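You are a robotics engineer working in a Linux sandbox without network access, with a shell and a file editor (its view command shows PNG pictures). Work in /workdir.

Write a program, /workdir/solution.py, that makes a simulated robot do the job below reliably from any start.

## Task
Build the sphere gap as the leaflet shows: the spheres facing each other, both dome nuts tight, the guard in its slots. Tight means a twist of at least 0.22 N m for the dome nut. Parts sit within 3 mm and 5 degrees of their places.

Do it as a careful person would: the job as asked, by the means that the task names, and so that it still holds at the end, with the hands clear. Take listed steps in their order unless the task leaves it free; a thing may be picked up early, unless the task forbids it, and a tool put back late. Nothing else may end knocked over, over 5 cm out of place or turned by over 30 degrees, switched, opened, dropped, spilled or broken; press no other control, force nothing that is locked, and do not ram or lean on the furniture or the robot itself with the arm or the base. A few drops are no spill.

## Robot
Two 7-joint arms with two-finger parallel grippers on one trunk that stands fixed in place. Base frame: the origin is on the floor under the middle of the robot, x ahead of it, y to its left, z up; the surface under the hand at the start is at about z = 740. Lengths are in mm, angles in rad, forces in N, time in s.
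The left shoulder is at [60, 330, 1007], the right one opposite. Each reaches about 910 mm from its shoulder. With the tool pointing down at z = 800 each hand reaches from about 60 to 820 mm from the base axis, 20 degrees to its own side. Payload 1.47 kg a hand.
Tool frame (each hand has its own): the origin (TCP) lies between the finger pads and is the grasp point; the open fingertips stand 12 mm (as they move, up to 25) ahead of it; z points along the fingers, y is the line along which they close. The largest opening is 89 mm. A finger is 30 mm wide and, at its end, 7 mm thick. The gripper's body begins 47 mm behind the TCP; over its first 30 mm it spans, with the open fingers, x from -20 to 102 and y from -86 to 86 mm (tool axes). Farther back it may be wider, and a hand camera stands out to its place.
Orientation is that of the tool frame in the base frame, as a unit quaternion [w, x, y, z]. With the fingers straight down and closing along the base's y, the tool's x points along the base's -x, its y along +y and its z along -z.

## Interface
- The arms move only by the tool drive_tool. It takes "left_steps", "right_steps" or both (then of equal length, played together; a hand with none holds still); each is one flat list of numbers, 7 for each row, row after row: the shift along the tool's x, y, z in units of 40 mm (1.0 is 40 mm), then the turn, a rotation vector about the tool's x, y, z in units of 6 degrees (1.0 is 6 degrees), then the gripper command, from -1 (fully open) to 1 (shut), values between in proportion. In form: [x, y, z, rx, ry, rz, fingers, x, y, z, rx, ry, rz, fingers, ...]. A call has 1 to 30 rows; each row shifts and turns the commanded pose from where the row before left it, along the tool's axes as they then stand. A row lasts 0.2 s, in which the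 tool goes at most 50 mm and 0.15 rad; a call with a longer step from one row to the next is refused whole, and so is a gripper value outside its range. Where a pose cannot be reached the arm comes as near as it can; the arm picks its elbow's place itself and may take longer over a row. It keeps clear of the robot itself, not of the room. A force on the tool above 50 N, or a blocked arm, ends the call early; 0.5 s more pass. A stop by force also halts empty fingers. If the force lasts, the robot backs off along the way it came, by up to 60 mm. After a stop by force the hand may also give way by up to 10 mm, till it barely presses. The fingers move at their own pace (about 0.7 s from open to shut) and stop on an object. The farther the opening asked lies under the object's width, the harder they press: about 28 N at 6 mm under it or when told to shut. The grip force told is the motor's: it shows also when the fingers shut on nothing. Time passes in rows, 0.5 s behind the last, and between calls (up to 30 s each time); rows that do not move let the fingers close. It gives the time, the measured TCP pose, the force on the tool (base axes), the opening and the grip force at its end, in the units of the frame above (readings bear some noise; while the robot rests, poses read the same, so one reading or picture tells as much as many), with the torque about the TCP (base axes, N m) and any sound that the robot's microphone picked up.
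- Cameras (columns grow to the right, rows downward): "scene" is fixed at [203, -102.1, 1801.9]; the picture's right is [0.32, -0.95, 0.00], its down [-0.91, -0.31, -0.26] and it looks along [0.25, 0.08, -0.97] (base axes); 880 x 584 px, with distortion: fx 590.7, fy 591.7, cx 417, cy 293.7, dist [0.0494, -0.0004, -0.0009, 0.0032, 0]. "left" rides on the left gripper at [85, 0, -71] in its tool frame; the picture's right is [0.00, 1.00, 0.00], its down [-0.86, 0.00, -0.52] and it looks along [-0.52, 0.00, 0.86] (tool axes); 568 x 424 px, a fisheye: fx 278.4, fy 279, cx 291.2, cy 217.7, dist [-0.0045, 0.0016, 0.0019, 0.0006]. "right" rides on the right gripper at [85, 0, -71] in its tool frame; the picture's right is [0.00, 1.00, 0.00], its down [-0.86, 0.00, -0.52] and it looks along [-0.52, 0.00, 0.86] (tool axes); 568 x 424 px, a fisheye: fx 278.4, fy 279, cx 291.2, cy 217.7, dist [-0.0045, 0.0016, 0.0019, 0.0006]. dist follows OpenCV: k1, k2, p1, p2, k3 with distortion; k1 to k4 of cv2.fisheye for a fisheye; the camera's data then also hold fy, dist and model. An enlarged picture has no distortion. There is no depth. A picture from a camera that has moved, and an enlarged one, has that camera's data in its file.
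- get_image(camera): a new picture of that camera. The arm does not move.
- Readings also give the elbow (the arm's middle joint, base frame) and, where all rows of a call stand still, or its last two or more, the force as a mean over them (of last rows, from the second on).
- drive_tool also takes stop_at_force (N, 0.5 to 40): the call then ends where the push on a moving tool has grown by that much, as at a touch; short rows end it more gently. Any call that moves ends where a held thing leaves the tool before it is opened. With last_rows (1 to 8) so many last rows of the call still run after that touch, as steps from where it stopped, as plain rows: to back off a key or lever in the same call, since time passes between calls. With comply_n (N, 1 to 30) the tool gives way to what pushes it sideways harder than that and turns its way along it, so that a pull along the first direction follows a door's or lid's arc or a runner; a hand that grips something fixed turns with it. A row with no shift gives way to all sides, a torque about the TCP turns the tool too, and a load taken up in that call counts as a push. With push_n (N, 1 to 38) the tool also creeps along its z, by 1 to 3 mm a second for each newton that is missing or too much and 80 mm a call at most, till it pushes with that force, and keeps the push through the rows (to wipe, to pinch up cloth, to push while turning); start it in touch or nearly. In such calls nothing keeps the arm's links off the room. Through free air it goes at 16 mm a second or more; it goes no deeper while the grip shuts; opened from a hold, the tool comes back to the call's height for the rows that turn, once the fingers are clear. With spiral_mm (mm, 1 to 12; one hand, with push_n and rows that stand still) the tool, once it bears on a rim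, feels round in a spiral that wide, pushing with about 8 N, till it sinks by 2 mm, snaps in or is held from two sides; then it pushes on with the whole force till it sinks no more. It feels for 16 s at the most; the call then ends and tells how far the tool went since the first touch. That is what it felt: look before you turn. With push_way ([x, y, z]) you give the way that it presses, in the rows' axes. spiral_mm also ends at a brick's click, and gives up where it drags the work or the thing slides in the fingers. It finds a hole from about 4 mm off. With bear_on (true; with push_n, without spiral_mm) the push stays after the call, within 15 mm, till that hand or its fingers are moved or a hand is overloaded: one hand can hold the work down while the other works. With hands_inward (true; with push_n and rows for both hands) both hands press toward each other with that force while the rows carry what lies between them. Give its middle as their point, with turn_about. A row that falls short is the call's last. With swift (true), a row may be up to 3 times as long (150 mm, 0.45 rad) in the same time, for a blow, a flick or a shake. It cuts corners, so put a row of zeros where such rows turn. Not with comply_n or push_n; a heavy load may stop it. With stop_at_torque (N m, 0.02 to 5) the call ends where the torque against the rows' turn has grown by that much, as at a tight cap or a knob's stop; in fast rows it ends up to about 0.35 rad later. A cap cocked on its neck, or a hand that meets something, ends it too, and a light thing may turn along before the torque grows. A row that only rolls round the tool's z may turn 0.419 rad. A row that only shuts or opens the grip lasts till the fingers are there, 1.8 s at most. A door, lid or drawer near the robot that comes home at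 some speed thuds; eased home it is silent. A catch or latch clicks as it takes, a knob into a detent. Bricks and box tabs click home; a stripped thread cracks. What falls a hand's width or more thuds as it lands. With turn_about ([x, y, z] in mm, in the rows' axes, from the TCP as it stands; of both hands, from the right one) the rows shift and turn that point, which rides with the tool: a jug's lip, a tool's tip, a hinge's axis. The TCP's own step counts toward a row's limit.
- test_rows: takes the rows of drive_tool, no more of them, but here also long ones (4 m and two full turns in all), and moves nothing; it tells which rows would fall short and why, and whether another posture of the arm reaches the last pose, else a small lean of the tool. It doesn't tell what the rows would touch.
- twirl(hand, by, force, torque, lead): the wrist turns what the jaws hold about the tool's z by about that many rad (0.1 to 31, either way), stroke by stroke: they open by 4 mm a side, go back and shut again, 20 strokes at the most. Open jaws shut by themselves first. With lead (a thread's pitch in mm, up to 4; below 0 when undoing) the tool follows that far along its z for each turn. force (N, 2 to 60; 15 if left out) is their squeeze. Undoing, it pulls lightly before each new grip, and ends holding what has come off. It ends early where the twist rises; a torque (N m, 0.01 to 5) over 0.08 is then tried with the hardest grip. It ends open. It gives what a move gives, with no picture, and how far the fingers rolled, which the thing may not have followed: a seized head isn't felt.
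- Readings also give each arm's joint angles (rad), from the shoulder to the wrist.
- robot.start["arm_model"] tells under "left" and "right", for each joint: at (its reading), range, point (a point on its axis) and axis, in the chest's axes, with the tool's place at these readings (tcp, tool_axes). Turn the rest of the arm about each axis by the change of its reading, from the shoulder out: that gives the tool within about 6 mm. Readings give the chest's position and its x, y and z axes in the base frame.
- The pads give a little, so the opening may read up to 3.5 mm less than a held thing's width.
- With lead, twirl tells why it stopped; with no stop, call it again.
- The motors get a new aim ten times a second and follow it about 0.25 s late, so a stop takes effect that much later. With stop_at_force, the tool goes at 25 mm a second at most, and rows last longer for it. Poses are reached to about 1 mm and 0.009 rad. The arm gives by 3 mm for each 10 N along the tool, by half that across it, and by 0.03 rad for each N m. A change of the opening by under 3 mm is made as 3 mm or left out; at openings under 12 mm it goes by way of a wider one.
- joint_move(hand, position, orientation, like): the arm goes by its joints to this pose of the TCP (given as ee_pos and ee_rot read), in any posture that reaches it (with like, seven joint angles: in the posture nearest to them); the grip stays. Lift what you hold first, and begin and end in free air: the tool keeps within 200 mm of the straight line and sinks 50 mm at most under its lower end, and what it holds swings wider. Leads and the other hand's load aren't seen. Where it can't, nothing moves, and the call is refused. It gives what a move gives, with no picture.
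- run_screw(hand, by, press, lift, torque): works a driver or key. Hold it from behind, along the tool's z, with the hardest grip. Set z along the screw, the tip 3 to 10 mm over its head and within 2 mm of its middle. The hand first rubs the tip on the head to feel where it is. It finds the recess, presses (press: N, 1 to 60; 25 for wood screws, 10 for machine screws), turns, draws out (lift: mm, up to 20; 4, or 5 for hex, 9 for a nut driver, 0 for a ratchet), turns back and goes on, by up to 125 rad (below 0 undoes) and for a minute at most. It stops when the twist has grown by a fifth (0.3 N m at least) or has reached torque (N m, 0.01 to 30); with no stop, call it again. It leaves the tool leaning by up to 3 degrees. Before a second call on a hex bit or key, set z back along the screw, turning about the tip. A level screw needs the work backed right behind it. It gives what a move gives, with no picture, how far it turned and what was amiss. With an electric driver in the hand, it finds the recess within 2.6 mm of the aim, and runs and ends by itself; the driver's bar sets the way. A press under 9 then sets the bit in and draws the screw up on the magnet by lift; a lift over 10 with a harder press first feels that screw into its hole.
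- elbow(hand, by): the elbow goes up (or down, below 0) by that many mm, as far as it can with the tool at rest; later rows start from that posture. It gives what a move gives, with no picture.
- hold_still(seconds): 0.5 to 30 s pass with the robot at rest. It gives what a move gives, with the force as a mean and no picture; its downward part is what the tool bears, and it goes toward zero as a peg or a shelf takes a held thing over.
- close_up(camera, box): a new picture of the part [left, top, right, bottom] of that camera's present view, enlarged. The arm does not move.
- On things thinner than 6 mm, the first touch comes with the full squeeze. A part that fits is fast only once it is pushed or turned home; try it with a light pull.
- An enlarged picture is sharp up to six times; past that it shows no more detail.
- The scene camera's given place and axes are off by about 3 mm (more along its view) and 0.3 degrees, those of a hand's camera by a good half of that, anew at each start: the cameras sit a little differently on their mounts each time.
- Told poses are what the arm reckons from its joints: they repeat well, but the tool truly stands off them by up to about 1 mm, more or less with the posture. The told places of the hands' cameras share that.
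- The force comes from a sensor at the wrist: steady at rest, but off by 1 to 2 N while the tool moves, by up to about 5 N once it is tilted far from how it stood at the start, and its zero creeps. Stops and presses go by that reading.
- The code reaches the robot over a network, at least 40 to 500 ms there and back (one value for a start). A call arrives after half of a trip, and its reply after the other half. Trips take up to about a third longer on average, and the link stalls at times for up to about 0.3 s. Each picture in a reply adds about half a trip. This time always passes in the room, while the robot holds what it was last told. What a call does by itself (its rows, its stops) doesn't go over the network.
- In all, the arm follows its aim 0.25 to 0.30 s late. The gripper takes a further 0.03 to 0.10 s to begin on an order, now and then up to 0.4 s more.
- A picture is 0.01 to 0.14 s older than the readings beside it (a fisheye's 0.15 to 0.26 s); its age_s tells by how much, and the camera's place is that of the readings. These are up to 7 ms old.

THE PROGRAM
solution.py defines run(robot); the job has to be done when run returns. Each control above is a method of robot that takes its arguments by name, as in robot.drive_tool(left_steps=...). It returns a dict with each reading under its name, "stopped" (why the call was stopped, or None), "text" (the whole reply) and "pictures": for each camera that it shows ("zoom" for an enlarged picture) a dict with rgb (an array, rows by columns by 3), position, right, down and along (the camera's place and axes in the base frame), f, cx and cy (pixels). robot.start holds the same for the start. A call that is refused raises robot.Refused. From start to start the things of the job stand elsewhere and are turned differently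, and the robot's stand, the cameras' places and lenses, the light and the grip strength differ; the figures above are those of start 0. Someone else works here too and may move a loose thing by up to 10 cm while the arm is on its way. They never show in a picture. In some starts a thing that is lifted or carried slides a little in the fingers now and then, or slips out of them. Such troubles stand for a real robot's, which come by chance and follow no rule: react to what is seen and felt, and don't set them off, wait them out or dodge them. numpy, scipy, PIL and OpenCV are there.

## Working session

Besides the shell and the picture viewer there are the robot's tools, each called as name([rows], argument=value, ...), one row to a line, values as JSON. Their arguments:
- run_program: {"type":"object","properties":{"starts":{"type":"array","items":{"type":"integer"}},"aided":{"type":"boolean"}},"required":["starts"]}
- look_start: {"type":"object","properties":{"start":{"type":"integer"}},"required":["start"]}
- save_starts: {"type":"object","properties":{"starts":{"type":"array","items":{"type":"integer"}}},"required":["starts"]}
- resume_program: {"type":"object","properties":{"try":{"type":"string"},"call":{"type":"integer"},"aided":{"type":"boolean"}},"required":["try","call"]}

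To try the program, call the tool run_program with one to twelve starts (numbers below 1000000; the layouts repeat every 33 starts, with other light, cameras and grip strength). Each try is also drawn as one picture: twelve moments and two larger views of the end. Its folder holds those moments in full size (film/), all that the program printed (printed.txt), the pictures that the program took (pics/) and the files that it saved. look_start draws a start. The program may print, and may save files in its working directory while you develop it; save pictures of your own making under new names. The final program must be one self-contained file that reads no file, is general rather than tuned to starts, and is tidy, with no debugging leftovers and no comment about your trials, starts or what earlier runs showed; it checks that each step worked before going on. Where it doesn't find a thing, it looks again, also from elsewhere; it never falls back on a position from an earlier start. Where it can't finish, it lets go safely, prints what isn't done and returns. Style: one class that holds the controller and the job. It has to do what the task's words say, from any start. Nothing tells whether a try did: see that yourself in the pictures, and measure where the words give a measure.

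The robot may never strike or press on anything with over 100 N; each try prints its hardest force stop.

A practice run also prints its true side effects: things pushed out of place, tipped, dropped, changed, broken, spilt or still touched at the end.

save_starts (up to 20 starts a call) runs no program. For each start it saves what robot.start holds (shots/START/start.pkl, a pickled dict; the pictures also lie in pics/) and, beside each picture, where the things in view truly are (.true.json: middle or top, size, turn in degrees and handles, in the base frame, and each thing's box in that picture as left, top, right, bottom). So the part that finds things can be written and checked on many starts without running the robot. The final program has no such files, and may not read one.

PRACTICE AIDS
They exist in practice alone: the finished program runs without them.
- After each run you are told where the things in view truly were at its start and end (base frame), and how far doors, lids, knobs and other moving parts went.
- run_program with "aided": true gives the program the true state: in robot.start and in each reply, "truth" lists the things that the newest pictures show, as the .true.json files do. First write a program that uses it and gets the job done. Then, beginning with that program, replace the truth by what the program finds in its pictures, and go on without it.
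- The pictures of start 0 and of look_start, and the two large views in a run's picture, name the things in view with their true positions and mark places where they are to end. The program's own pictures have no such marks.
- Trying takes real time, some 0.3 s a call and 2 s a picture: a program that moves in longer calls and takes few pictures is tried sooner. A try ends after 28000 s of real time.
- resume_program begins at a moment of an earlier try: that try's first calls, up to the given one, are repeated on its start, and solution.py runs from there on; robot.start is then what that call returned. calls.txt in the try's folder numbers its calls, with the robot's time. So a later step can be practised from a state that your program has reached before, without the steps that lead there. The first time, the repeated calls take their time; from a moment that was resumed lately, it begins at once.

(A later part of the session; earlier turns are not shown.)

```bash
cd /workdir/dev; cat e_plan.py
```

```text
# ---------------------------------------------------------------- where things belong

STEPS = {"post": 2, "electrode": 2, "nut": 2, "guard": 1}
POST_SEAT, ROD_HEIGHT, NUT_HEIGHT, NUT_TRAVEL, GUARD_SEAT = 16.0, 111.0, 120.0, 4.0, 14.0
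ENTRY = {"post": 18.0, "electrode": 18.0, "nut": 4.0, "guard": 9.0}
# The tilts at which a nut stays put, and one from which it falls back on its feet.
NUT_RESTS, SELF_RIGHTING = (0, 107, 146, 180), 30


def thing(kind, frame, fixed=False, model=None):
    """Something on the bench. A fixed one is not to be moved: furniture or a part in its seat."""
    return Record(kind=kind, shape=model or SHAPES[kind], frame=frame, fixed=fixed, tight=False, views=[])


def middle_of(item):
    return carry(item.frame, item.shape.middle[None])[0]


def nearness(item, places):
    """How near a thing comes to any of the places, seen from above."""
    points = np.array([place.frame[:2, 3] for place in places])
    return length(carry(item.frame, item.shape.cloud)[:, None, :2] - points).min()


def settle(item):
    """Sets a thing that all but stands upright quite so, and one that all but rests on the table on it."""
    if item.kind == "electrode":
        item.frame[2, 3] += np.clip(TABLE - carry(item.frame, item.shape.skin)[:, 2].min(), 0, 3.5)
    elif item.kind != "leaflet" and tilt_of(item.frame[:3, 2]) < (15 if item.kind == "nut" else 4):
        pivot = pose(middle_of(item))
        item.frame = pivot @ pose(turn=np.cross(item.frame[:3, 2], UP)) @ inverse(pivot) @ item.frame
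        if item.frame[2, 3] < TABLE + 3:
            item.frame[2, 3] = TABLE


def tilt_of(axes):
    """The angle in degrees between the vertical and these directions."""
    return np.degrees(np.arccos(np.clip(axes[..., 2], -1, 1)))


def seats(kind, base, things):
    """Where parts of a kind belong, each place with the thing that bears it there."""
    if kind == "guard":
        return [Record(frame=raised(base.frame, GUARD_SEAT), bearer=base)]
    found = []
    for side in (1, -1):
        socket = base.frame @ pose((side * SOCKET_X, 0, POST_SEAT)) @ spin("z", 90 + side * 90)
        if kind == "post":
            found.append(Record(frame=socket, bearer=base))
        for post in things:
            if kind != "post" and post.kind == "post" and post.fixed and sits(post, socket, 3):
                top = post.frame @ spin("z", 180 * (post.frame[:3, 0] @ socket[:3, 0] < 0))
                rod = pose(UP * ROD_HEIGHT) @ spin("y", 90)
                found.append(Record(frame=top @ (rod if kind == "electrode" else pose(UP * NUT_HEIGHT)), bearer=post))
    return found


def sits(part, frame, slack=1.0):
    """Whether a part is at the given place, allowing for its symmetry and a nut's travel."""
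    miss = middle_of(part) - carry(frame, part.shape.middle[None])[0]
    off, askew = inverse(frame) @ part.frame, 0.0
    if part.kind == "nut":
        miss[2] -= np.clip(miss[2], -NUT_TRAVEL, 0)
    else:
        askew = max(tilt_of(off[:3, 2]), 0 if KINDS[part.kind].round else np.degrees(abs(off[1, 0])))
    return max(length(miss[:2]) / 2.5, abs(miss[2]) / 4, askew / 4) < slack


def open_seats(kind, base, things):
    return [seat for seat in seats(kind, base, things)
            if not any(part.kind == kind and part.fixed and sits(part, seat.frame, 3) for part in things)]


def things_in(views, base, before):
    """All things that the views show. Seated parts that still show keep what was known of them."""
    claim(base, views)
    things = [base] + [part for part in before if part.fixed and part.kind in STEPS and
                       likeness(part.shape, part.frame[None], views)[0] > (0.4 if part.kind == "nut" else 0.18)]
    for part in things[1:]:
        claim(part, views)
    for kind in ("leaflet", "holder", "guard", "post", "electrode", "nut"):
        model, known = SHAPES[kind], KINDS[kind]
        count = STEPS.get(kind, 1) - sum(item.kind == kind for item in things)
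        if not count:
            continue
        places = carry(base.frame, grid(np.arange(-410, 361, known.step), np.arange(-290, 221, known.step), 0))
        likely = (open_seats(kind, base, things) if kind in STEPS else []) + [old for old in before if old.kind == kind]
        frames = [*candidates(kind, places, views, 2 * count + 1),
                  *(climbed(known, model, place.frame, views, 0.3) for place in likely)]
        for _ in range(count):
            scores = likeness(model, np.array(frames), views)
            if scores.max() < 0.27:
                break
            item = thing(kind, frames.pop(scores.argmax()), kind not in STEPS)
            item.frame, _ = fitted(model, item.frame, views, things, 5,
                                   known.spread + (0, 0, 0.3, 0.002, 0.002, 0.002), pose(middle_of(item)))
            settle(item)
            things.append(item)
            claim(item, views)
    return things


def studied(part, wide_views, others):
    """The pose of a part that is not upright, tried in its enlarged views with all rolls."""
    slack, pivot = (5, 5, 5, 0.15, 0.15, 0.15), pose(middle_of(part))
    trials = [fitted(part.shape, part.frame @ pose(UP * along) @ spin("z", roll), part.views, others, 7, slack, pivot)
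              for roll in range(0, 1 if KINDS[part.kind].round else 180, 20) for along in (-7, 0, 7)]
    frame = max(trials, key=lambda trial: trial[1])[0]
    return fitted(part.shape, frame, part.views + wide_views, others, 3, slack, pivot)[0]


def way_up(nut, view, others):
    """The pose in which a nut rests on what is under it, judged from a close view."""
    middle, points, trials = middle_of(nut), scenery(others).points, []
    floor = points[(length(points[:, :2] - middle[:2]) < 8) & (points[:, 2] < middle[2]), 2].max(initial=TABLE)
    ray = middle - view.camera[:3, 3]
    view = Record(**{**vars(view), "tones": cv2.GaussianBlur(view.tones, (0, 0), 1.5)})
    for tilt, yaw in product(NUT_RESTS, range(0, 360, 20)):
        rest = spin("z", yaw) @ pose((2, 0, 0)) @ spin("y", tilt) @ pose(-nut.shape.middle)
        pivot = pose(middle + ray * (floor - carry(rest, nut.shape.skin)[:, 2].min() - middle[2]) / ray[2])
        trials.append(fitted(nut.shape, pivot @ rest, [view], others, 7, (5, 5, 1, 0.03, 0.03, 0.2), pivot))
    frame = max(trials, key=lambda trial: trial[1])[0]
    return nut.frame if tilt_of((inverse(nut.frame) @ frame)[:3, 2]) < 10 else frame


def level_roll(frame):
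    """The turn about a frame's z, in degrees, that brings its y level or, if it is upright, square."""
    x, y = (0.02, 0, 1) @ frame[:3, :2]
    return np.degrees(np.arctan2(y, x))


def alike(part, frame):
    """The poses in which a part looks as it does in the given one."""
    if KINDS[part.kind].round:
        rolls = level_roll(frame) - level_roll(part.frame) + np.arange(0, 360, 15)
    else:
        rolls = np.array([0, 180])
    return frame @ poses((0, 0, 0), np.outer(np.radians(rolls), UP))


def parking(part, base, things, lean=None):
    """Free places on the table for a part, at its usual rest or with a lean, and their costs."""
    spots = carry(base.frame, grid(np.arange(-280, 281, 20), np.arange(-60, 161, 20), 0))
    others = [item for item in things if item is not part]
    outlines = cKDTree(np.concatenate([carry(item.frame, item.shape.cloud)[:, :2] for item in others]))
    costs = (length(spots - middle_of(part)) + length(spots - base.frame[:3, 3])) / 250
    costs += (np.maximum(110 - outlines.query(spots[:, :2])[0], 0) / 30) ** 2
    costs[length(spots - base.frame[:3, 3]) < 130] = np.inf
    rest = spin("y", -lean) @ spin("z", -level_roll(part.frame)) if lean else KINDS[part.kind].rests[0][0]
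    rest = pose(-carry(rest, part.shape.middle[None])[0]) @ rest
    rest = raised(rest, 5 * (lean == SELF_RIGHTING) - carry(rest, part.shape.skin)[:, 2].min())
    found = []
    for _ in range(14):
        best = costs.argmin()
        for yaw in range(0, 360, 20):
            frame = pose(spots[best]) @ spin("z", yaw) @ rest
            points = carry(frame, part.shape.cloud[::5])
            on_table = (np.abs(carry(inverse(base.frame), points)[:, :2] - (0, 40)) < (310, 160)).all()
            if on_table and outlines.query(points[:, :2])[0].min() > 20:
                found.append(Record(frame=frame, bearer=None, cost=costs[best]))
        costs[length(spots - spots[best]) < 50] = np.inf
    return found


# ---------------------------------------------------------------- room for the hand

MARGINS = {"base": 2.0, "holder": 2.5, "leaflet": 5.0, "next bench": 3.0, "hand": 10.0}
HOVER, TRAVEL_HEIGHT, MOST_TILT, LEVEL = 70.0, TABLE + 225, 62.0, 92.0
NUT_WIDTH, NUT_OPENING = 33.4, 44.0

# Places along the part's axis, width, ways round it, pitches, depths on the pads, cost, good for seating.
ALL_ROUND = range(0, 360, 15)
GRIPS = {
    "post": [((98.5,), 24.0, (0, 180), (0, 15, 30, 45), (7.5,), 0.0, True),
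             ((98.5,), 24.0, (0, 180), (60, 75, 90), (12,), 0.5, False),
             ((98.5,), 52.0, (90, 270), (0, 15, 30, 45), (9, 5), 1.5, True),
             ((68.8, 75.0, 55.8), 37.6, ALL_ROUND, (45, 60, 75, 90, 120), (9, 13, 6), 1.0, False)],
    "electrode": [((-45.0, -51.0), 23.6, ALL_ROUND, (-90, -75, -105, -60, -120), (9, 6, 4), 0.0, True),
                  ((2.0, 9.0, -11.0), 9.6, ALL_ROUND, (-90, -70, -110), (9, 6, 4), 1.5, False),
                  ((50.0,), 39.7, ALL_ROUND, (-90, -70, -110), (12,), 6.0, False)],
    "nut": [((9.5,), NUT_WIDTH, ALL_ROUND, (0, 15, 30), (7,), 0.0, True),
            ((9.5,), NUT_WIDTH, ALL_ROUND, (0, 15, 30), (3.5,), 3.0, True),
            ((12.0,), NUT_WIDTH, ALL_ROUND, (75, 90), (6, 4), 1.0, False),
            ((6.0,), NUT_WIDTH, ALL_ROUND, (135, 150), (6,), 1.0, False)],
    "guard": [((135.0,), 68.0, (0, 180), (0, 15, 30), (12,), 0.0, True),
              ((135.0, 110.0), 68.0, (0, 180), (45, 60, 75, 90), (12, -10), 1.0, False),
              ((135.0,), 80.0, (90, 270), (45, 60, 75, 90), (12,), 2.0, False),
              ((157.0,), 21.6, ALL_ROUND, (0, 25, 45, 90), (7,), 3.0, False)],
}


def grips_on(part, seating, lean):
    """The ways to hold a part that is to be set down with a lean: the tool's pose in the
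    part's frame, the width and a cost, which counts the tool's least tilt at the end too."""
    found = []
    for alongs, width, ways, pitches, depths, cost, good in GRIPS[part.kind]:
        first = level_roll(part.frame) if ways is ALL_ROUND else 0
        for along, way, pitch, depth in product(alongs, ways, sorted({*pitches, *-np.array(pitches)}), depths):
            tool = (pose(UP * along) @ spin("z", first + way) @ spin("y", pitch) @ DOWNWARD
                    @ pose(UP * (depth - tip_lead(width))))
            tilt, later = tilt_of(-(part.frame @ tool)[:3, 2]), abs(abs(pitch) - lean)
            if tilt < MOST_TILT and later < LEVEL and (good or not seating):
                flaws = 0.3 * (pitch not in pitches) + 0.8 * depths.index(depth) + 1.2 * (along != alongs[0])
                found.append(Record(tool=tool, width=width, depth=depth, later=later,
                                    cost=cost + flaws + (tilt ** 2 + later ** 2) / 625))
    return sorted(found, key=lambda grip: grip.cost)


@lru_cache(maxsize=None)
def hand_solids(width, opening, swept=0.0):
    """The room that the hand takes between two openings, and as it backs off by swept mm."""
    solids = packed(hand_pieces(width) + (hand_pieces(opening)[:10] if opening != width else []))
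    solids.middle[:, 2] -= swept / 2
    solids.half[:, 2] += swept / 2
    return solids


def scenery(things, care=1.0):
    """Things as points, with the margin that is to be kept from each thing and from the table."""
    clouds = [carry(item.frame, item.shape.cloud) for item in things]
    margins = [MARGINS.get(item.kind, 2.0 if item.fixed else 4.0) for item in things]
    return Record(points=np.concatenate(clouds), margins=care * np.array(margins + [1.5]),
                  owners=np.repeat(np.arange(len(things)), [len(cloud) for cloud in clouds]),
                  loose=np.array([not item.fixed for item in things] + [False]))


def gaps(solids, frame, scene, far=40.0):
    """The gap between solids in a frame and each thing of a scene; the table comes last."""
    local = (scene.points - frame[:3, 3]) @ frame[:3, :3]
    low, high = (solids.middle - solids.half).min(0), (solids.middle + solids.half).max(0)
    near = ((local > low - far) & (local < high + far)).all(1)
    result = np.full(len(scene.margins), far)
    np.minimum.at(result, scene.owners[near], distance(solids, local[near]))
    drop = solids.half * np.abs(frame[2, :3])
    drop = length(drop * solids.round) + (drop * ~solids.round).sum(1)
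    result[-1] = (carry(frame, solids.middle)[:, 2] - drop).min() - TABLE
    return result


def crowding(solids, frame, scene):
    """A cost for how near solids come to things; infinite within a margin."""
    room = gaps(solids, frame, scene) / scene.margins - 1
    return np.inf if room.min() < 0 else 0.6 * np.minimum(scene.margins, 5) @ np.maximum(1 - room / 3, 0) ** 2


def picks(part, scene, seating, lean):
    """The grips for which there is room round a part, the cheapest first."""
    found, itself = [], scenery([part])
    for grip in grips_on(part, seating, lean):
        tool, options = part.frame @ grip.tool, []
        if len(found) > 12 and grip.cost > np.median([pick.cost for pick in found]) + 3:
            break
        if gaps(hand_solids(grip.width, grip.width), tool, itself, 2.0)[0] < -1.5:
            continue
        for spare, cost in ((20, 0.0), (11, 1.5), (7, 3.5)):
            opening = min(grip.width + spare, FULL_OPENING)
            if gaps(hand_solids(opening, opening, HOVER), tool, itself, 5.0)[0] > 2.5:
                options.append((cost + crowding(hand_solids(grip.width, opening, HOVER), tool, scene), opening))
        if options and min(options)[0] < np.inf:
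            found.append(Record(**{**vars(grip), "cost": grip.cost + min(options)[0]}, opening=min(options)[1]))
    return sorted(found, key=lambda pick: pick.cost)


# ---------------------------------------------------------------- ways for the arm

def backed(tool, by):
    return tool @ pose(-UP * by)


def best_leg(arm, joints, start, end):
    """The straight way between two tool poses, turning the other way round if that has more room."""
    swing, ways = wrapped(lean_and_yaw(end)[1] - lean_and_yaw(start)[1]), []
    for laps in (0, -int(np.sign(swing))):
        extent = length(end[:3, 3] - start[:3, 3]) + 120 * abs(swing + 2 * np.pi * laps)
        path = between(start, end, np.linspace(0, 1, 3 + int(extent / 16)), laps)
        reached, room = follow(arm, joints, path[::-3][::-1])
        ways.append(Record(path=path, laps=laps, joints=reached, end=end, room=room))
        if room > 0 or abs(swing) < 0.1:
            break
    return max(ways, key=lambda way: way.room)


def leg(arm, joints, start, end):
    """A straight way between two tool poses that the arm can go, or None."""
    way = best_leg(arm, joints, start, end)
    return way if way.room > 0 else None


def forearm_is_clear(arm, joints, scene):
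    points = carry(arm.chest, arm_state(arm, joints)[1])
    line = np.r_[np.linspace(points[3], points[5], 6), points[6:]]
    return line[:, 2].min() > TABLE + 70 and length(scene.points[::3, None] - line).min() > 70


def stays_clear(bodies, path, scene, spare=None):
    """Whether bodies that ride with the tool keep clear along a path: by spare mm more than the
    margins or, without that, no less than at the path's lower end, its bearers there aside."""
    for solids, offset in bodies:
        if spare is None:
            least = gaps(solids, min(path[0], path[-1], key=lambda tool: tool[2, 3]) @ offset, scene)
            least = np.where(~scene.loose & (least < 1), -np.inf, np.minimum(least - 1.5, scene.margins))
        else:
            least = scene.margins + spare
        if any((gaps(solids, tool @ offset, scene) < least).any() for tool in path):
            return False
    return True


def route(arm, joints, start, end, bodies, scene, lifts=(0, 0), height=0.0):
    """A way up, across and down again as three legs, as near to the given height as may be."""
    floors, too_high = (start[2, 3] + lifts[0], end[2, 3] + lifts[1]), [np.inf]
    tops = np.arange(min(floors), max(*floors, TABLE + 370), 18.0)
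    for top in tops[np.argsort(np.abs(tops - height - 9))]:
        corners = [raised(tool, max(top, floor) - tool[2, 3]) for tool, floor in zip((start, end), floors)]
        if top > min(too_high) or len(too_high) > 3 or not stays_clear(bodies, corners, scene, 10):
            continue
        legs = [Record(joints=joints, end=start)]
        for corner in corners + [end]:
            legs.append(legs[-1] and leg(arm, legs[-1].joints, legs[-1].end, corner))
        if not legs[-1]:
            too_high.append(top)
        elif stays_clear(bodies, legs[2].path, scene, 10):
            upright = [between(one.path[0], one.end, np.linspace(0, 1, 2 * len(one.path))) for one in legs[1::2]]
            return legs[1:] if all(stays_clear(bodies, path, scene) for path in upright) else None
    return None


def within_reach(arm, tools):
    """A quick test: not too far out, and the camera not turned right at the shoulder."""
    ways = carry(tools, np.array([(0, 0, -247.0)]))[..., 0, :] - carry(arm.chest, arm.points[:1])[0]
    return (length(ways) < 715) & ((unit(ways * (1, 1, 0)) * tools[..., :3, 0]).sum(-1) > -0.96)


def set_downs(arm, part, grip, places, scene, trials, most=4):
    """The best ways to set a part, held by a grip, at one of the places."""
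    frames = np.concatenate([alike(part, place.frame) for place in places])
    owners = np.repeat(np.arange(len(places)), len(frames) // len(places))
    tools, start = frames @ grip.tool, part.frame @ grip.tool
    tilts = tilt_of(-tools[:, :3, 2])
    costs = (np.array([getattr(place, "cost", 0.0) for place in places])[owners] + (tilts ** 2 - grip.later ** 2) / 625
             + 0.2 * (1 - tools[:, :3, 0] @ start[:3, 0]) + length(tools[:, :3, 3] - start[:3, 3]) / 400)
    costs[(tilts > LEVEL) | ~within_reach(arm, tools)] = np.inf
    solids, found = hand_solids(grip.width, min(grip.width + 12, FULL_OPENING), HOVER), []
    for index in np.argsort(costs)[:trials]:
        if costs[index] < np.inf and len(found) < most:
            cost = costs[index] + crowding(solids, tools[index], scene)
            if cost < np.inf and (gaps(part.shape.solids, frames[index], scene) > 4)[scene.loose].all():
                found.append(Record(place=places[owners[index]], frame=frames[index], cost=cost))
    return sorted(found, key=lambda option: option.cost)


def carrying(arm, joints, part, grip, option, scene):
    """The legs on which a held part goes to its place, if the hand can also leave it there."""
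    start, end = part.frame @ grip.tool, option.frame @ grip.tool
    bodies = [(hand_solids(grip.width, grip.width), np.eye(4)), (part.shape.solids, inverse(grip.tool))]
    legs = route(arm, joints, start, end, bodies, scene, (25, ENTRY[part.kind] + 22))
    if legs and forearm_is_clear(arm, legs[-1].joints, scene) and leg(arm, legs[-1].joints, end, backed(end, HOVER)):
        return legs
    return None


def fetching(arm, joints, tool, part, grip, scene, everything):
    """The legs on which the empty hand gets to hover before a part, and the last one in to it."""
    goal = part.frame @ grip.tool
    bodies = [(hand_solids(grip.opening, FULL_OPENING), np.eye(4))]
    legs = route(arm, joints, tool, backed(goal, HOVER), bodies, everything, height=TRAVEL_HEIGHT)
    last = legs and leg(arm, legs[-1].joints, backed(goal, HOVER), goal)
    return legs + [last] if last and forearm_is_clear(arm, last.joints, scene) else None


def over_nut(nut, yaw, height):
    """The tool upright over a nut on its stud, with the fingertips that high over the nut's seat."""
    height += TABLE + POST_SEAT + NUT_HEIGHT - NUT_TRAVEL + tip_lead(NUT_WIDTH)
    return pose((*nut.frame[:2, 3], height)) @ spin("z", yaw) @ DOWNWARD


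def resting_pose(hand, base, arm, ahead=-150, aside=340, yaw=294):
    """A pose high over the bench, from the base's middle; the right hand mirrors the left."""
    shoulder, side = carry(arm.chest, arm.points[:1])[0, :2], HANDS[hand]
    way = base[:2] + (ahead, side * aside) - shoulder
    place = shoulder + unit(way) * np.clip(length(way), 260, 590)
    return pose((*place, TABLE + 335)) @ spin("z", side * yaw) @ DOWNWARD
```

```bash
cd /workdir/dev; cat hooks.py; ls ../runs/034_start126 ../runs/034_start126/pics | head -60; cat ov.py
```

```text
import time, pickle, traceback
np.set_printoptions(precision=1, suppress=True, linewidth=200)
G = Record(job=None, n=0, t0=time.time(), calls=0, fits=[])
def log(*a):
    with open('log.txt', 'a') as f:
        print('%4d %4.0f %4.0f' % (G.calls, G.job.state.get('t', 0) if G.job else 0, time.time() - G.t0), *a, file=f)
def brief(item):
    return '%s%s%s t%.0f y%.0f' % (item.kind, '#' if item.fixed and item.kind in STEPS else '', middle_of(item), tilt_of(item.frame[:3, 2]),
        np.degrees(np.arctan2(*item.frame[1::-1, 2 if tilt_of(item.frame[:3, 2]) > 45 else 0])))
def overlay(view, items, size=420):
    s = size / max(view.rgb.shape)
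    im = cv2.resize(np.ascontiguousarray(view.rgb), None, fx=s, fy=s, interpolation=cv2.INTER_AREA)
    for model, F, others, col in items:
        for p in (pixels(view, outline(model, F, view, others).places) + 0.5) * s - 0.5:
            cv2.circle(im, (int(p[0] * 16), int(p[1] * 16)), 10, col, -1, cv2.LINE_AA, 4)
    out = np.zeros((size, size, 3), np.uint8); out[:im.shape[0], :im.shape[1]] = im[:size, :size]
    return out
def save(tag, ims):
    if ims:
        G.n += 1; cv2.imwrite('ov%03d_%s.jpg' % (G.n, tag), np.hstack(ims)[:, :, ::-1]); return 'ov%03d' % G.n
_fitted = fitted
def fitted(model, frame, views, others=(), *a, **k):
    F, met = _fitted(model, frame, views, others, *a, **k)
    G.fits = G.fits[-5:] + [(model, frame, F, met, views, others)]
    return F, met
def show_fit(tag, i=-1):
    if len(G.fits) < -i: return ''
    model, F0, F, met, views, others = G.fits[i]
    d = carry(F, model.middle[None])[0] - carry(F0, model.middle[None])[0]
    return '%s d%s r%s met %.2f n%d' % (save(tag, [overlay(v, [(model, F, others, (0, 255, 0))]) for v in views if v.lens is None][-3:]), d, np.degrees(turn_of(F @ inverse(F0))), met, len(views))
def wrap(name, after=None, before=None):
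    plain = getattr(SphereGapBuilder, name)
    def hooked(self, *a, **k):
        G.job = self
        if before: before(self, *a, **k)
        try:
            r = plain(self, *a, **k)
        except RuntimeError as e:
            if after and not getattr(e, 'seen', 0):
                e.seen = 1; log('TROUBLE in', name, e, show_fit('trouble'))
            raise
        if after: after(self, r, *a, **k)
        return r
    setattr(SphereGapBuilder, name, hooked)
def a_call(s, r, name, **k):
    G.calls += 1
    if r.get('stopped') and not ('stop_at_force' in k or 'stop_at_torque' in k): log('STOP', name, r['stopped'])
    for t in r.get('truth') or ():
        k = NAMES.get(t['name'])
        if k:
            G.truth = [o for o in G.truth if not (o['k'] == k and length(o['c'] - t['centre']) < 3)] + [dict(k=k, c=np.array(t['centre'], float), yaw=t['yaw'], tilt=t.get('tilt', 0), n=G.calls)]
NAMES = {'electrode post': 'post', 'sphere electrode': 'electrode', 'dome nut': 'nut', 'spark guard': 'guard', 'electrode holder': 'holder'}
G.truth = []
def err(item, since=3):
    T = [t for t in G.truth if t['k'] == item.kind and t['n'] > G.calls - since]
    if not T: return ''
    t = min(T, key=lambda t: length(t['c'] - middle_of(item)) - 0.01 * t['n'])
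    return 'ERR%s true t%.0f y%.0f' % (middle_of(item) - t['c'], t['tilt'], t['yaw'])
def in_hand(s):
    h, p = s.load.hand, s.load.part
    T = [t for t in G.truth if t['k'] == p.kind and t['n'] > G.calls - 6]
    if not T: return ''
    t = min(T, key=lambda t: length(t['c'] - middle_of(p)) - 0.5 * t['n'])
    return 'inhand true %s est %s' % (carry(inverse(s.tool(h)), t['c'][None])[0], carry(inverse(s.load.grip.tool), p.shape.middle[None])[0])
wrap('call', a_call)
def a_survey(s, r, st):
    log('survey', '; '.join(brief(t) + (' ' + err(t, 25)[:-9] if G.truth else '') for t in s.things))
    V = s.views[-8:]; items = [(t.shape, t.frame, (), (0, 255, 0)) for t in s.things]
    G.n += 1; cv2.imwrite('ov%03d_survey.jpg' % G.n, np.vstack([np.hstack([overlay(v, items, 568)[:424] for v in V[i:i + 2]]) for i in (0, 4)])[:, :, ::-1])
wrap('survey', a_survey)
wrap('find_base', lambda s, r: log('base', s.base.frame[:3, 3], {h: (m[:3, 3], np.degrees(turn_of(m)).round(2).tolist()) for h, m in s.mounts.items()}))
def a_plan(s, p, kind):
    T, U = p.part.frame @ p.grip.tool, p.option.frame @ p.grip.tool
    log('PLAN', 'seat' if p.seating else 'PARK', p.hand, brief(p.part), '->', p.option.frame[:3, 3], 'cost %.1f care %.1f w%.0f open %.0f depth %.0f' % (p.cost, s.care, p.grip.width, p.grip.opening, p.grip.depth),
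        'tilt %.0f/%.0f yaw %.0f/%.0f' % (tilt_of(-T[:3, 2]), tilt_of(-U[:3, 2]), np.degrees(lean_and_yaw(T)[1]), np.degrees(lean_and_yaw(U)[1])))
wrap('next_plan', a_plan)
wrap('confirm', lambda s, r, *a: log(' confirm %.1f' % r, show_fit('confirm', -2), 'fresh %.2f' % G.fits[-1][3], err(a[1])))
wrap('pick', lambda s, r, p: log(' pick', r, 'width', s.width(p.hand), s.state[p.hand + '_force'], in_hand(s) if r else ''))
wrap('carry_to', lambda s, r, o: None)
wrap('sight_load', lambda s, r, b: log(' sight %.1f' % r, show_fit('load'), 'w', s.width(s.load.hand), err(s.load.part), in_hand(s)))
wrap('lower', lambda s, r, *a: log(' lower %.1f' % r, s.state[s.load.hand + '_force'], str(s.state['stopped'])[:18]))
wrap('insert', lambda s, r, o: None)
wrap('put_down', lambda s, r, o: None)
wrap('let_go', lambda s, r: None)
wrap('withdraw', lambda s, r, h: None)
wrap('unwind', lambda s, r, h: length(s.joints(h) - G.q) > 0.05 and log(' unwound', h, G.q, s.joints(h)), lambda s, h: setattr(G, 'q', s.joints(h)))
wrap('check_seated', lambda s, r, p, pl: log(' seated', brief(p), show_fit('seated'), err(p)))
wrap('roll', lambda s, r, h, d, *a, **k: log('  roll %.1f' % d, 'yaw %.1f z %.1f' % (np.degrees(lean_and_yaw(s.tool(h))[1]), s.tool(h)[2, 3]), 'w', s.width(h), s.state[h + '_force'], s.state[h + '_wrist_torque'], str(r)[:18]))
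wrap('tighten', lambda s, r, n: log(' tightened', n.tight))
wrap('shows', lambda s, r, p, v, reach: reach == 3 and (G.glance.append('%s%s%.2f' % (p.kind[0], '' if v and v[0].lens else 'z', G.fits[-1][3]))))
G.glance = []
wrap('glance', lambda s, r: log(' glance', *G.glance), lambda s: G.glance.clear())
wrap('in_reach', lambda s, r, *a: r or log(' unreachable'))
wrap('free_hands', lambda s, r: None)
def run(robot):
    robot.start.setdefault('arm_model', ARM_MODEL)
    try:
        SphereGapBuilder(robot).build()
    except Exception:
        log(traceback.format_exc()); raise
    log('END')
../runs/034_start126:
calls.txt
film
film.png
log.txt
ov001_survey.jpg
ov002_confirm.jpg
ov003_confirm.jpg
ov004_load.jpg
ov005_trouble.jpg
ov006_survey.jpg
ov007_confirm.jpg
ov008_trouble.jpg
ov009_survey.jpg
pics
printed.txt
solution.py

../runs/034_start126/pics:
000_left.json
000_left.png
000_right.json
000_right.png
000_scene.json
000_scene.png
002_left.json
002_left.png
003_right.json
003_right.png
005_left.json
005_left.png
006_right.json
006_right.png
009_left.json
009_left.png
010_right.json
010_right.png
011_zoom.json
011_zoom.png
012_zoom.json
012_zoom.png
015_left.json
015_left.png
016_right.json
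016_right.png
019_left.json
019_left.png
020_right.json
020_right.png
021_zoom.json
021_zoom.png
022_zoom.json
022_zoom.png
025_left.json
025_left.png
026_right.json
026_right.png
035_zoom.json
035_zoom.png
039_zoom.json
import sys,glob,cv2,numpy as np
run=sorted(glob.glob('/workdir/runs/*'+sys.argv[1]+'*'))[-1]; ims=[cv2.imread(glob.glob(f'{run}/ov{int(n):03d}_*')[0]) for n in sys.argv[2].split(',')]
W=int(sys.argv[3]) if len(sys.argv)>3 else 1700
rows=[[]]
for n,i in zip(sys.argv[2].split(','),ims):
    cv2.putText(i,n,(4,20),0,0.7,(0,255,255),2)
    if sum(j.shape[1] for j in rows[-1])+i.shape[1]>W and rows[-1]: rows.append([])
    rows[-1].append(i)
W=max(sum(j.shape[1] for j in r) for r in rows); out=[]
for r in rows:
    S=np.zeros((max(j.shape[0] for j in r),W,3),np.uint8); x=0
    for j in r: S[:j.shape[0],x:x+j.shape[1]]=j; x+=j.shape[1]
    out.append(S)
cv2.imwrite('/workdir/pics/a.png',np.vstack(out))
```

```bash
cd /workdir; python3 dev/ov.py 034_start126 6,7,8,9; ls runs/034_start126/pics | tail -30; grep -n "survey" runs/034_start126/log.txt | sed 's/;/\n   /g' | cut -c1-120
```

```text
096_zoom.json
096_zoom.png
102_zoom.json
102_zoom.png
111_zoom.json
111_zoom.png
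124_left.json
124_left.png
125_right.json
125_right.png
127_left.json
127_left.png
128_right.json
128_right.png
130_left.json
130_left.png
131_right.json
131_right.png
134_left.json
134_left.png
135_right.json
135_right.png
140_zoom.json
140_zoom.png
142_zoom.json
142_zoom.png
143_zoom.json
143_zoom.png
144_zoom.json
144_zoom.png
3:  24   33   66 survey base[538.9  39.9 756.6] t0 y90 
    leaflet[776.4 -40.4 872.3] t30 y-85 
    holder[507.5 289.1 760. ] t0 y-90 ERR[-1.5  0.1  0. ] tru
    guard[ 502.7 -186.7  823.8] t0 y-76 ERR[-0.3  0.3 -0.2] tru
    post[399.3 112.7 802. ] t0 y-145 ERR[-1.7 -0.3 -0. ] true
    post[581.1 188.5 802. ] t0 y-3 ERR[-0.9  0.5 -0. ] tr
    electrode[350.7 305.9 758.2] t84 y-62 ERR[-1.3 -0.1  1.2] tru
    electrode[582.6 310.4 773.9] t90 y-167 ERR[-1.4  0.4 -1.1] true 
    nut[ 393.5 -109.5  751.9] t0 y125 ERR[-0.5 -0.5 -0.1] tru
    nut[ 627.2 -252.4  751.9] t0 y-95 ERR[ 0.2  0.6 -0.1] true
16:  72  136  197 survey base[538.9  39.9 756.6] t0 y90 
    leaflet[776.3 -40.3 872.7] t30 y-85 
    holder[507.4 289.2 760. ] t0 y-91 ERR[-1.6  0.2  0. ] tru
    guard[ 502.6 -186.8  823.8] t0 y-76 ERR[-0.4  0.2 -0.2] tru
    post[399.3 112.6 802. ] t0 y-145 ERR[-1.7 -0.4  0. ] true
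    post[581.1 188.5 802. ] t0 y-3 ERR[-0.9  0.5 -0. ] tr
    electrode[350.5 306.5 758. ] t84 y-62 ERR[-1.5  0.5  1. ] tru
    electrode[582.3 310.6 773.7] t90 y-167 ERR[-1.7  0.6 -1.3] true 
    nut[344.  -71.7 761.6] t0 y135 ERR[-5.   0.3  7.6] true 
    nut[ 627.4 -252.7  751.9] t0 y-95 ERR[ 0.4  0.3 -0.1] true
30: 108  225  309 survey base[538.9  39.9 756.6] t0 y90 
    leaflet[775.9 -40.3 873. ] t30 y-85 
    holder[507.3 289.  760. ] t0 y-90 ERR[-1.7 -0.   0. ] tru
    guard[ 502.7 -186.8  823.8] t0 y-76 ERR[-0.3  0.2 -0.2] tru
    post[399.4 112.6 802. ] t0 y-145 ERR[-1.6 -0.4  0. ] true
    post[580.8 188.3 802. ] t0 y-2 ERR[-1.2  0.3 -0. ] tr
    electrode[350.6 306.3 758.2] t84 y-62 ERR[-1.4  0.3  1.2] tru
    electrode[582.4 310.1 774.4] t90 y-167 ERR[-1.6  0.1 -0.6] true 
    nut[344.  -71.7 761.7] t0 y105 ERR[-5.   0.3  7.7] true 
    nut[ 627.1 -252.6  751.9] t0 y175 ERR[ 0.1  0.4 -0.1] true
```

View /workdir/pics/a.png

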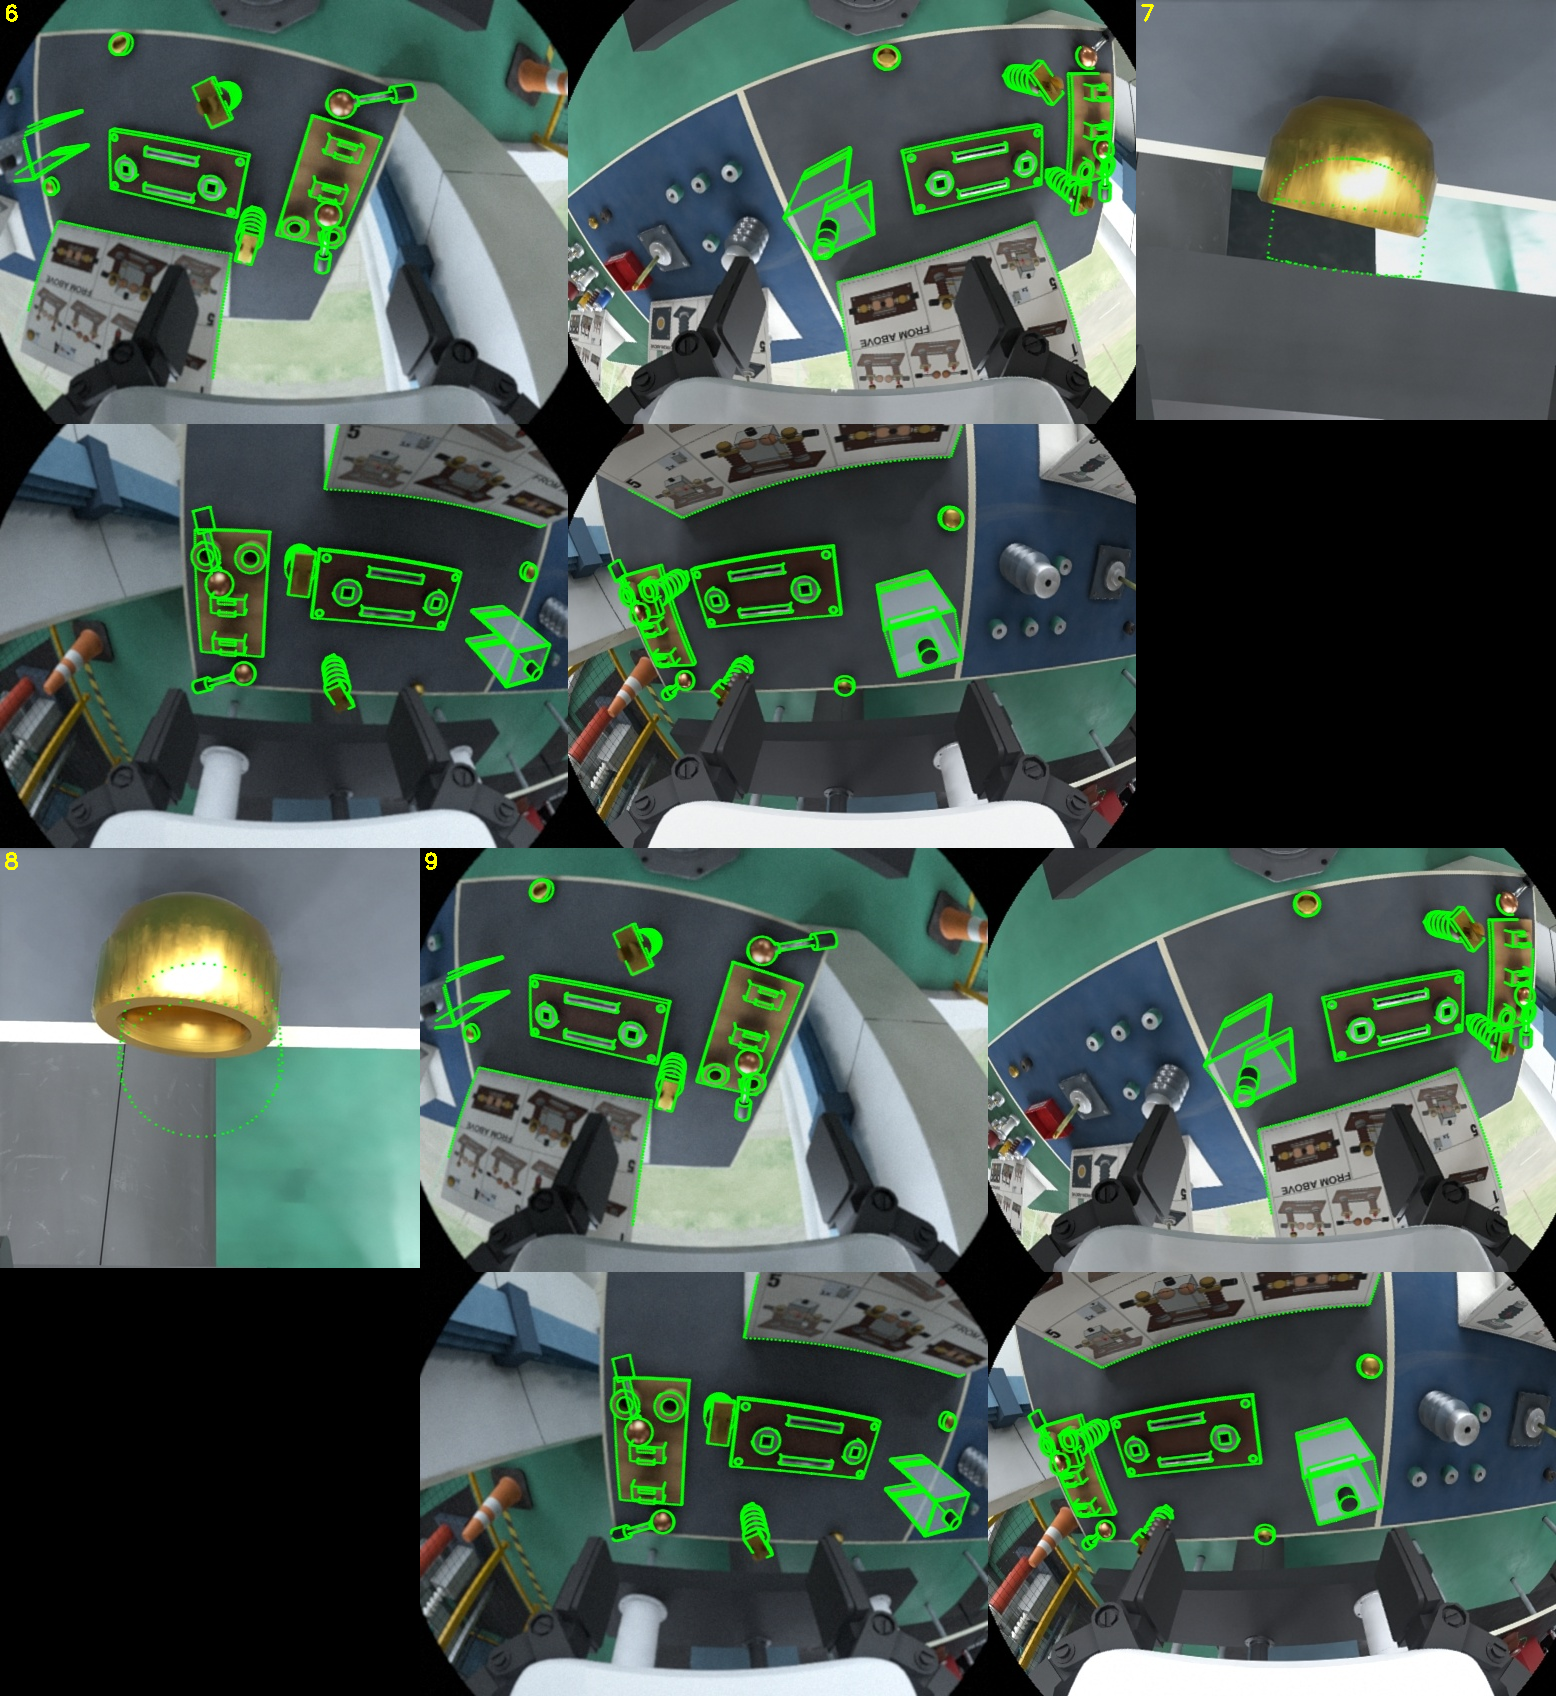

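```bash
cd /workdir/dev; cat t31.py; cat lib.py | head -60; ls ../runs/034_start126/pics | grep zoom.png
```

```text
from t28 import *
import lib
far=[thing('base',pose((0,2000,740)),True)]
_f=fitted; LOG=[]
def fitted(*a,**k):
    r=_f(*a,**k); LOG.append(r); return r
lib.fitted=fitted
def margin(): return max(m for f,m in LOG[18:])-max(m for f,m in LOG[:18])
if sys.argv[1]=='p0':
    up=[];tip=[];bad=[]
    for i,d in enumerate(D):
        if i in SKIP: continue
        LOG.clear(); F=way_up(thing('nut',pose(np.array(d['mid'])-M.middle)),V(d),far); (tip if i in LAB else up).append(margin())
        if abs(tilt_of(F[:3,2])-LAB.get(i,0))>12: bad.append(i)
    print('table: upright max',np.sort(up)[-3:],'tipped min',np.sort(tip)[:3],'wrong',bad)
else:
    out=[]
    for run in sorted(glob.glob('/workdir/runs/026_*')+glob.glob('/workdir/runs/020_*')+glob.glob('/workdir/runs/019_*')):
        calls=[l.split() for l in open(run+'/calls.txt') if l[0].isdigit()]; num=lambda f:int(os.path.basename(f).split('_')[0])
        pics=[f for f in sorted(glob.glob(run+'/pics/*.json'),key=num) if num(f)]; pc=[c for c in calls if c[3] in('get_image','close_up')]
        tt={f:float(c[1]) for f,c in zip(pics,pc)}; L=open(run+'/log.txt').readlines(); seated=[]
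        B=pose([float(x) for x in re.search(r'base \[(.*?)\]',L[0])[1].split()])@spin('z',90)
        for k,l in enumerate(L):
            m=re.search(r'seated (\w+)#\[(.*?)\] t\d+ y(\S+)',l)
            if m:
                mid=np.array([float(x) for x in m[2].split()]); S=SHAPES[m[1]]
                seated.append(thing(m[1],pose(mid)@spin('z',float(m[3]))@spin('y',90*(m[1]=='electrode'))@pose(-S.middle),True))
            if ' roll' in l and ' roll' not in L[k-1] and any(t.kind=='nut' for t in seated):
                nut=[t for t in seated if t.kind=='nut'][-1]; hand='left' if nut.frame[1,3]>B[1,3] else 'right'
                z=[f for f in pics if 'zoom' in f and tt[f]<=float(l.split()[1])][-2]; v=run_view(run,z,44.); v.camera=v.told@v.mounts[hand]
                LOG.clear(); F=way_up(nut,v,[thing('base',B,True)]+[t for t in seated if t is not nut])
                out.append('%s:%s t%.0f %.2f/%.2f'%(run[-3:],l.split()[0],tilt_of(F[:3,2]),margin(),max(m for f,m in LOG)))
    print('stud:',*out,sep='; ')
import glob,pickle,time,os,sys
for _f in sorted(glob.glob('/workdir/dev/[a-z]_*.py')): exec(compile(open(_f).read(),_f,'exec'))
CAMERA_PLACE = np.array([85.0, 0.0, -71.0])
np.set_printoptions(precision=2,suppress=True,linewidth=170)
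def load(s):
    V=pickle.load(open(sorted(glob.glob(f'/workdir/runs/*_start{s}/views.pkl'))[-1],'rb'))
    out=[]
    for p in V:
        v=make_view(p,p['tool'],p['opening']); v.tag=p['tag']; v.side=p['hand']; out.append(v)
    T={}
    for p in V:
        for t in p['truth']: T[(t['name'],tuple(t['centre']))]=t
    return out,list(T.values())
def draw(view,things,others=(),scale=1):
    im=cv2.resize(np.ascontiguousarray(view.rgb),None,fx=scale,fy=scale,interpolation=cv2.INTER_CUBIC)
    for m,F in things:
        l=outline(m,F,view,others)
        for p in (pixels(view,l.places)+0.5)*scale-0.5: cv2.circle(im,(int(p[0]*16),int(p[1]*16)),12,(0,255,0),-1,cv2.LINE_AA,4)
    return im
def sheet(ims,cols=3,f='/workdir/pics/a.png',size=None):
    if size: ims=[cv2.resize(i,None,fx=size/max(i.shape),fy=size/max(i.shape),interpolation=cv2.INTER_AREA) for i in ims]
    H=max(i.shape[0] for i in ims); W=max(i.shape[1] for i in ims)
    S=np.zeros((H*((len(ims)+cols-1)//cols),W*cols,3),np.uint8)
    for k,i in enumerate(ims): S[H*(k//cols):H*(k//cols)+i.shape[0],W*(k%cols):W*(k%cols)+i.shape[1]]=i
    cv2.imwrite(f,S[:,:,::-1])
NAMES={'electrode post':'post','sphere electrode':'electrode','dome nut':'nut','spark guard':'guard','electrode holder':'holder'}
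MID={'post':62,'electrode':4.5,'nut':12,'guard':84,'holder':20}
def truth_frames(t):
    k=NAMES[t['name']]; B=pose(t['centre'])@spin('z',t['yaw']); c=pose((0,0,-MID[k]))
    if k=='electrode': return [B@spin('y',90-p)@c for p in (4,-4,0,-12,12,-20,20)]
    if k=='post' and t['tilt']>3: return [B@spin('y',r)@spin('x',s*t['tilt'])@c for s in (1,-1) for r in (0,15,-15)]
    return [B@c]
STARTS=[99,103,104,108,112,113,117,119,121,126,130]
def true_base(T):
    h=[t for t in T if t['name']=='arrester housing'][0]['centre']; return pose((h[0]-20,h[1]+410,740))@spin('z',90)
def prepared(s):
    """wide views, calibrated and painted"""
    V,T=load(s); W=[v for v in V if v.tag=='wide']; B=true_base(T); out={}
    for h in HANDS:
        mine=[v for v in W if v.side==h]; C,Bh=camera_mount(B,mine,[v for v in V if v.side==h and v.tag=='base']); out[h]=(C,Bh)
        tint=table_tint(mine)
        for v in V:
            if v.side==h: v.camera=v.told@C
        for v in mine:
            read_paints(v,tint); v.open[covered(v,carry(v.tool,HM.skin),HM.parts)]=0
    return V,W,T,out
HM=shape(hand_pieces(89)[:-5],6)
ALL=list(range(99,132)); ALL[ALL.index(122)]=23
def prep(s):
    """like prepared, with the calibration cached"""
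    V,T=load(s); W=[v for v in V if v.tag=='wide']; B=true_base(T); f=f'/workdir/dev/cache/{s}.pkl'
    if not os.path.exists(f):
        pickle.dump({h:camera_mount(B,[v for v in W if v.side==h],[v for v in V if v.side==h and v.tag=='base']) for h in HANDS},open(f,'wb'))
    out=pickle.load(open(f,'rb'))
    for h in HANDS:
        for v in V:
            if v.side==h: v.camera=v.told@out[h][0]
    painted(W,B[:3,3])
    return V,W,T,out
def miss(k,F,T):
011_zoom.png
012_zoom.png
021_zoom.png
022_zoom.png
035_zoom.png
039_zoom.png
048_zoom.png
049_zoom.png
057_zoom.png
058_zoom.png
059_zoom.png
092_zoom.png
094_zoom.png
095_zoom.png
096_zoom.png
102_zoom.png
111_zoom.png
140_zoom.png
142_zoom.png
143_zoom.png
144_zoom.png
```

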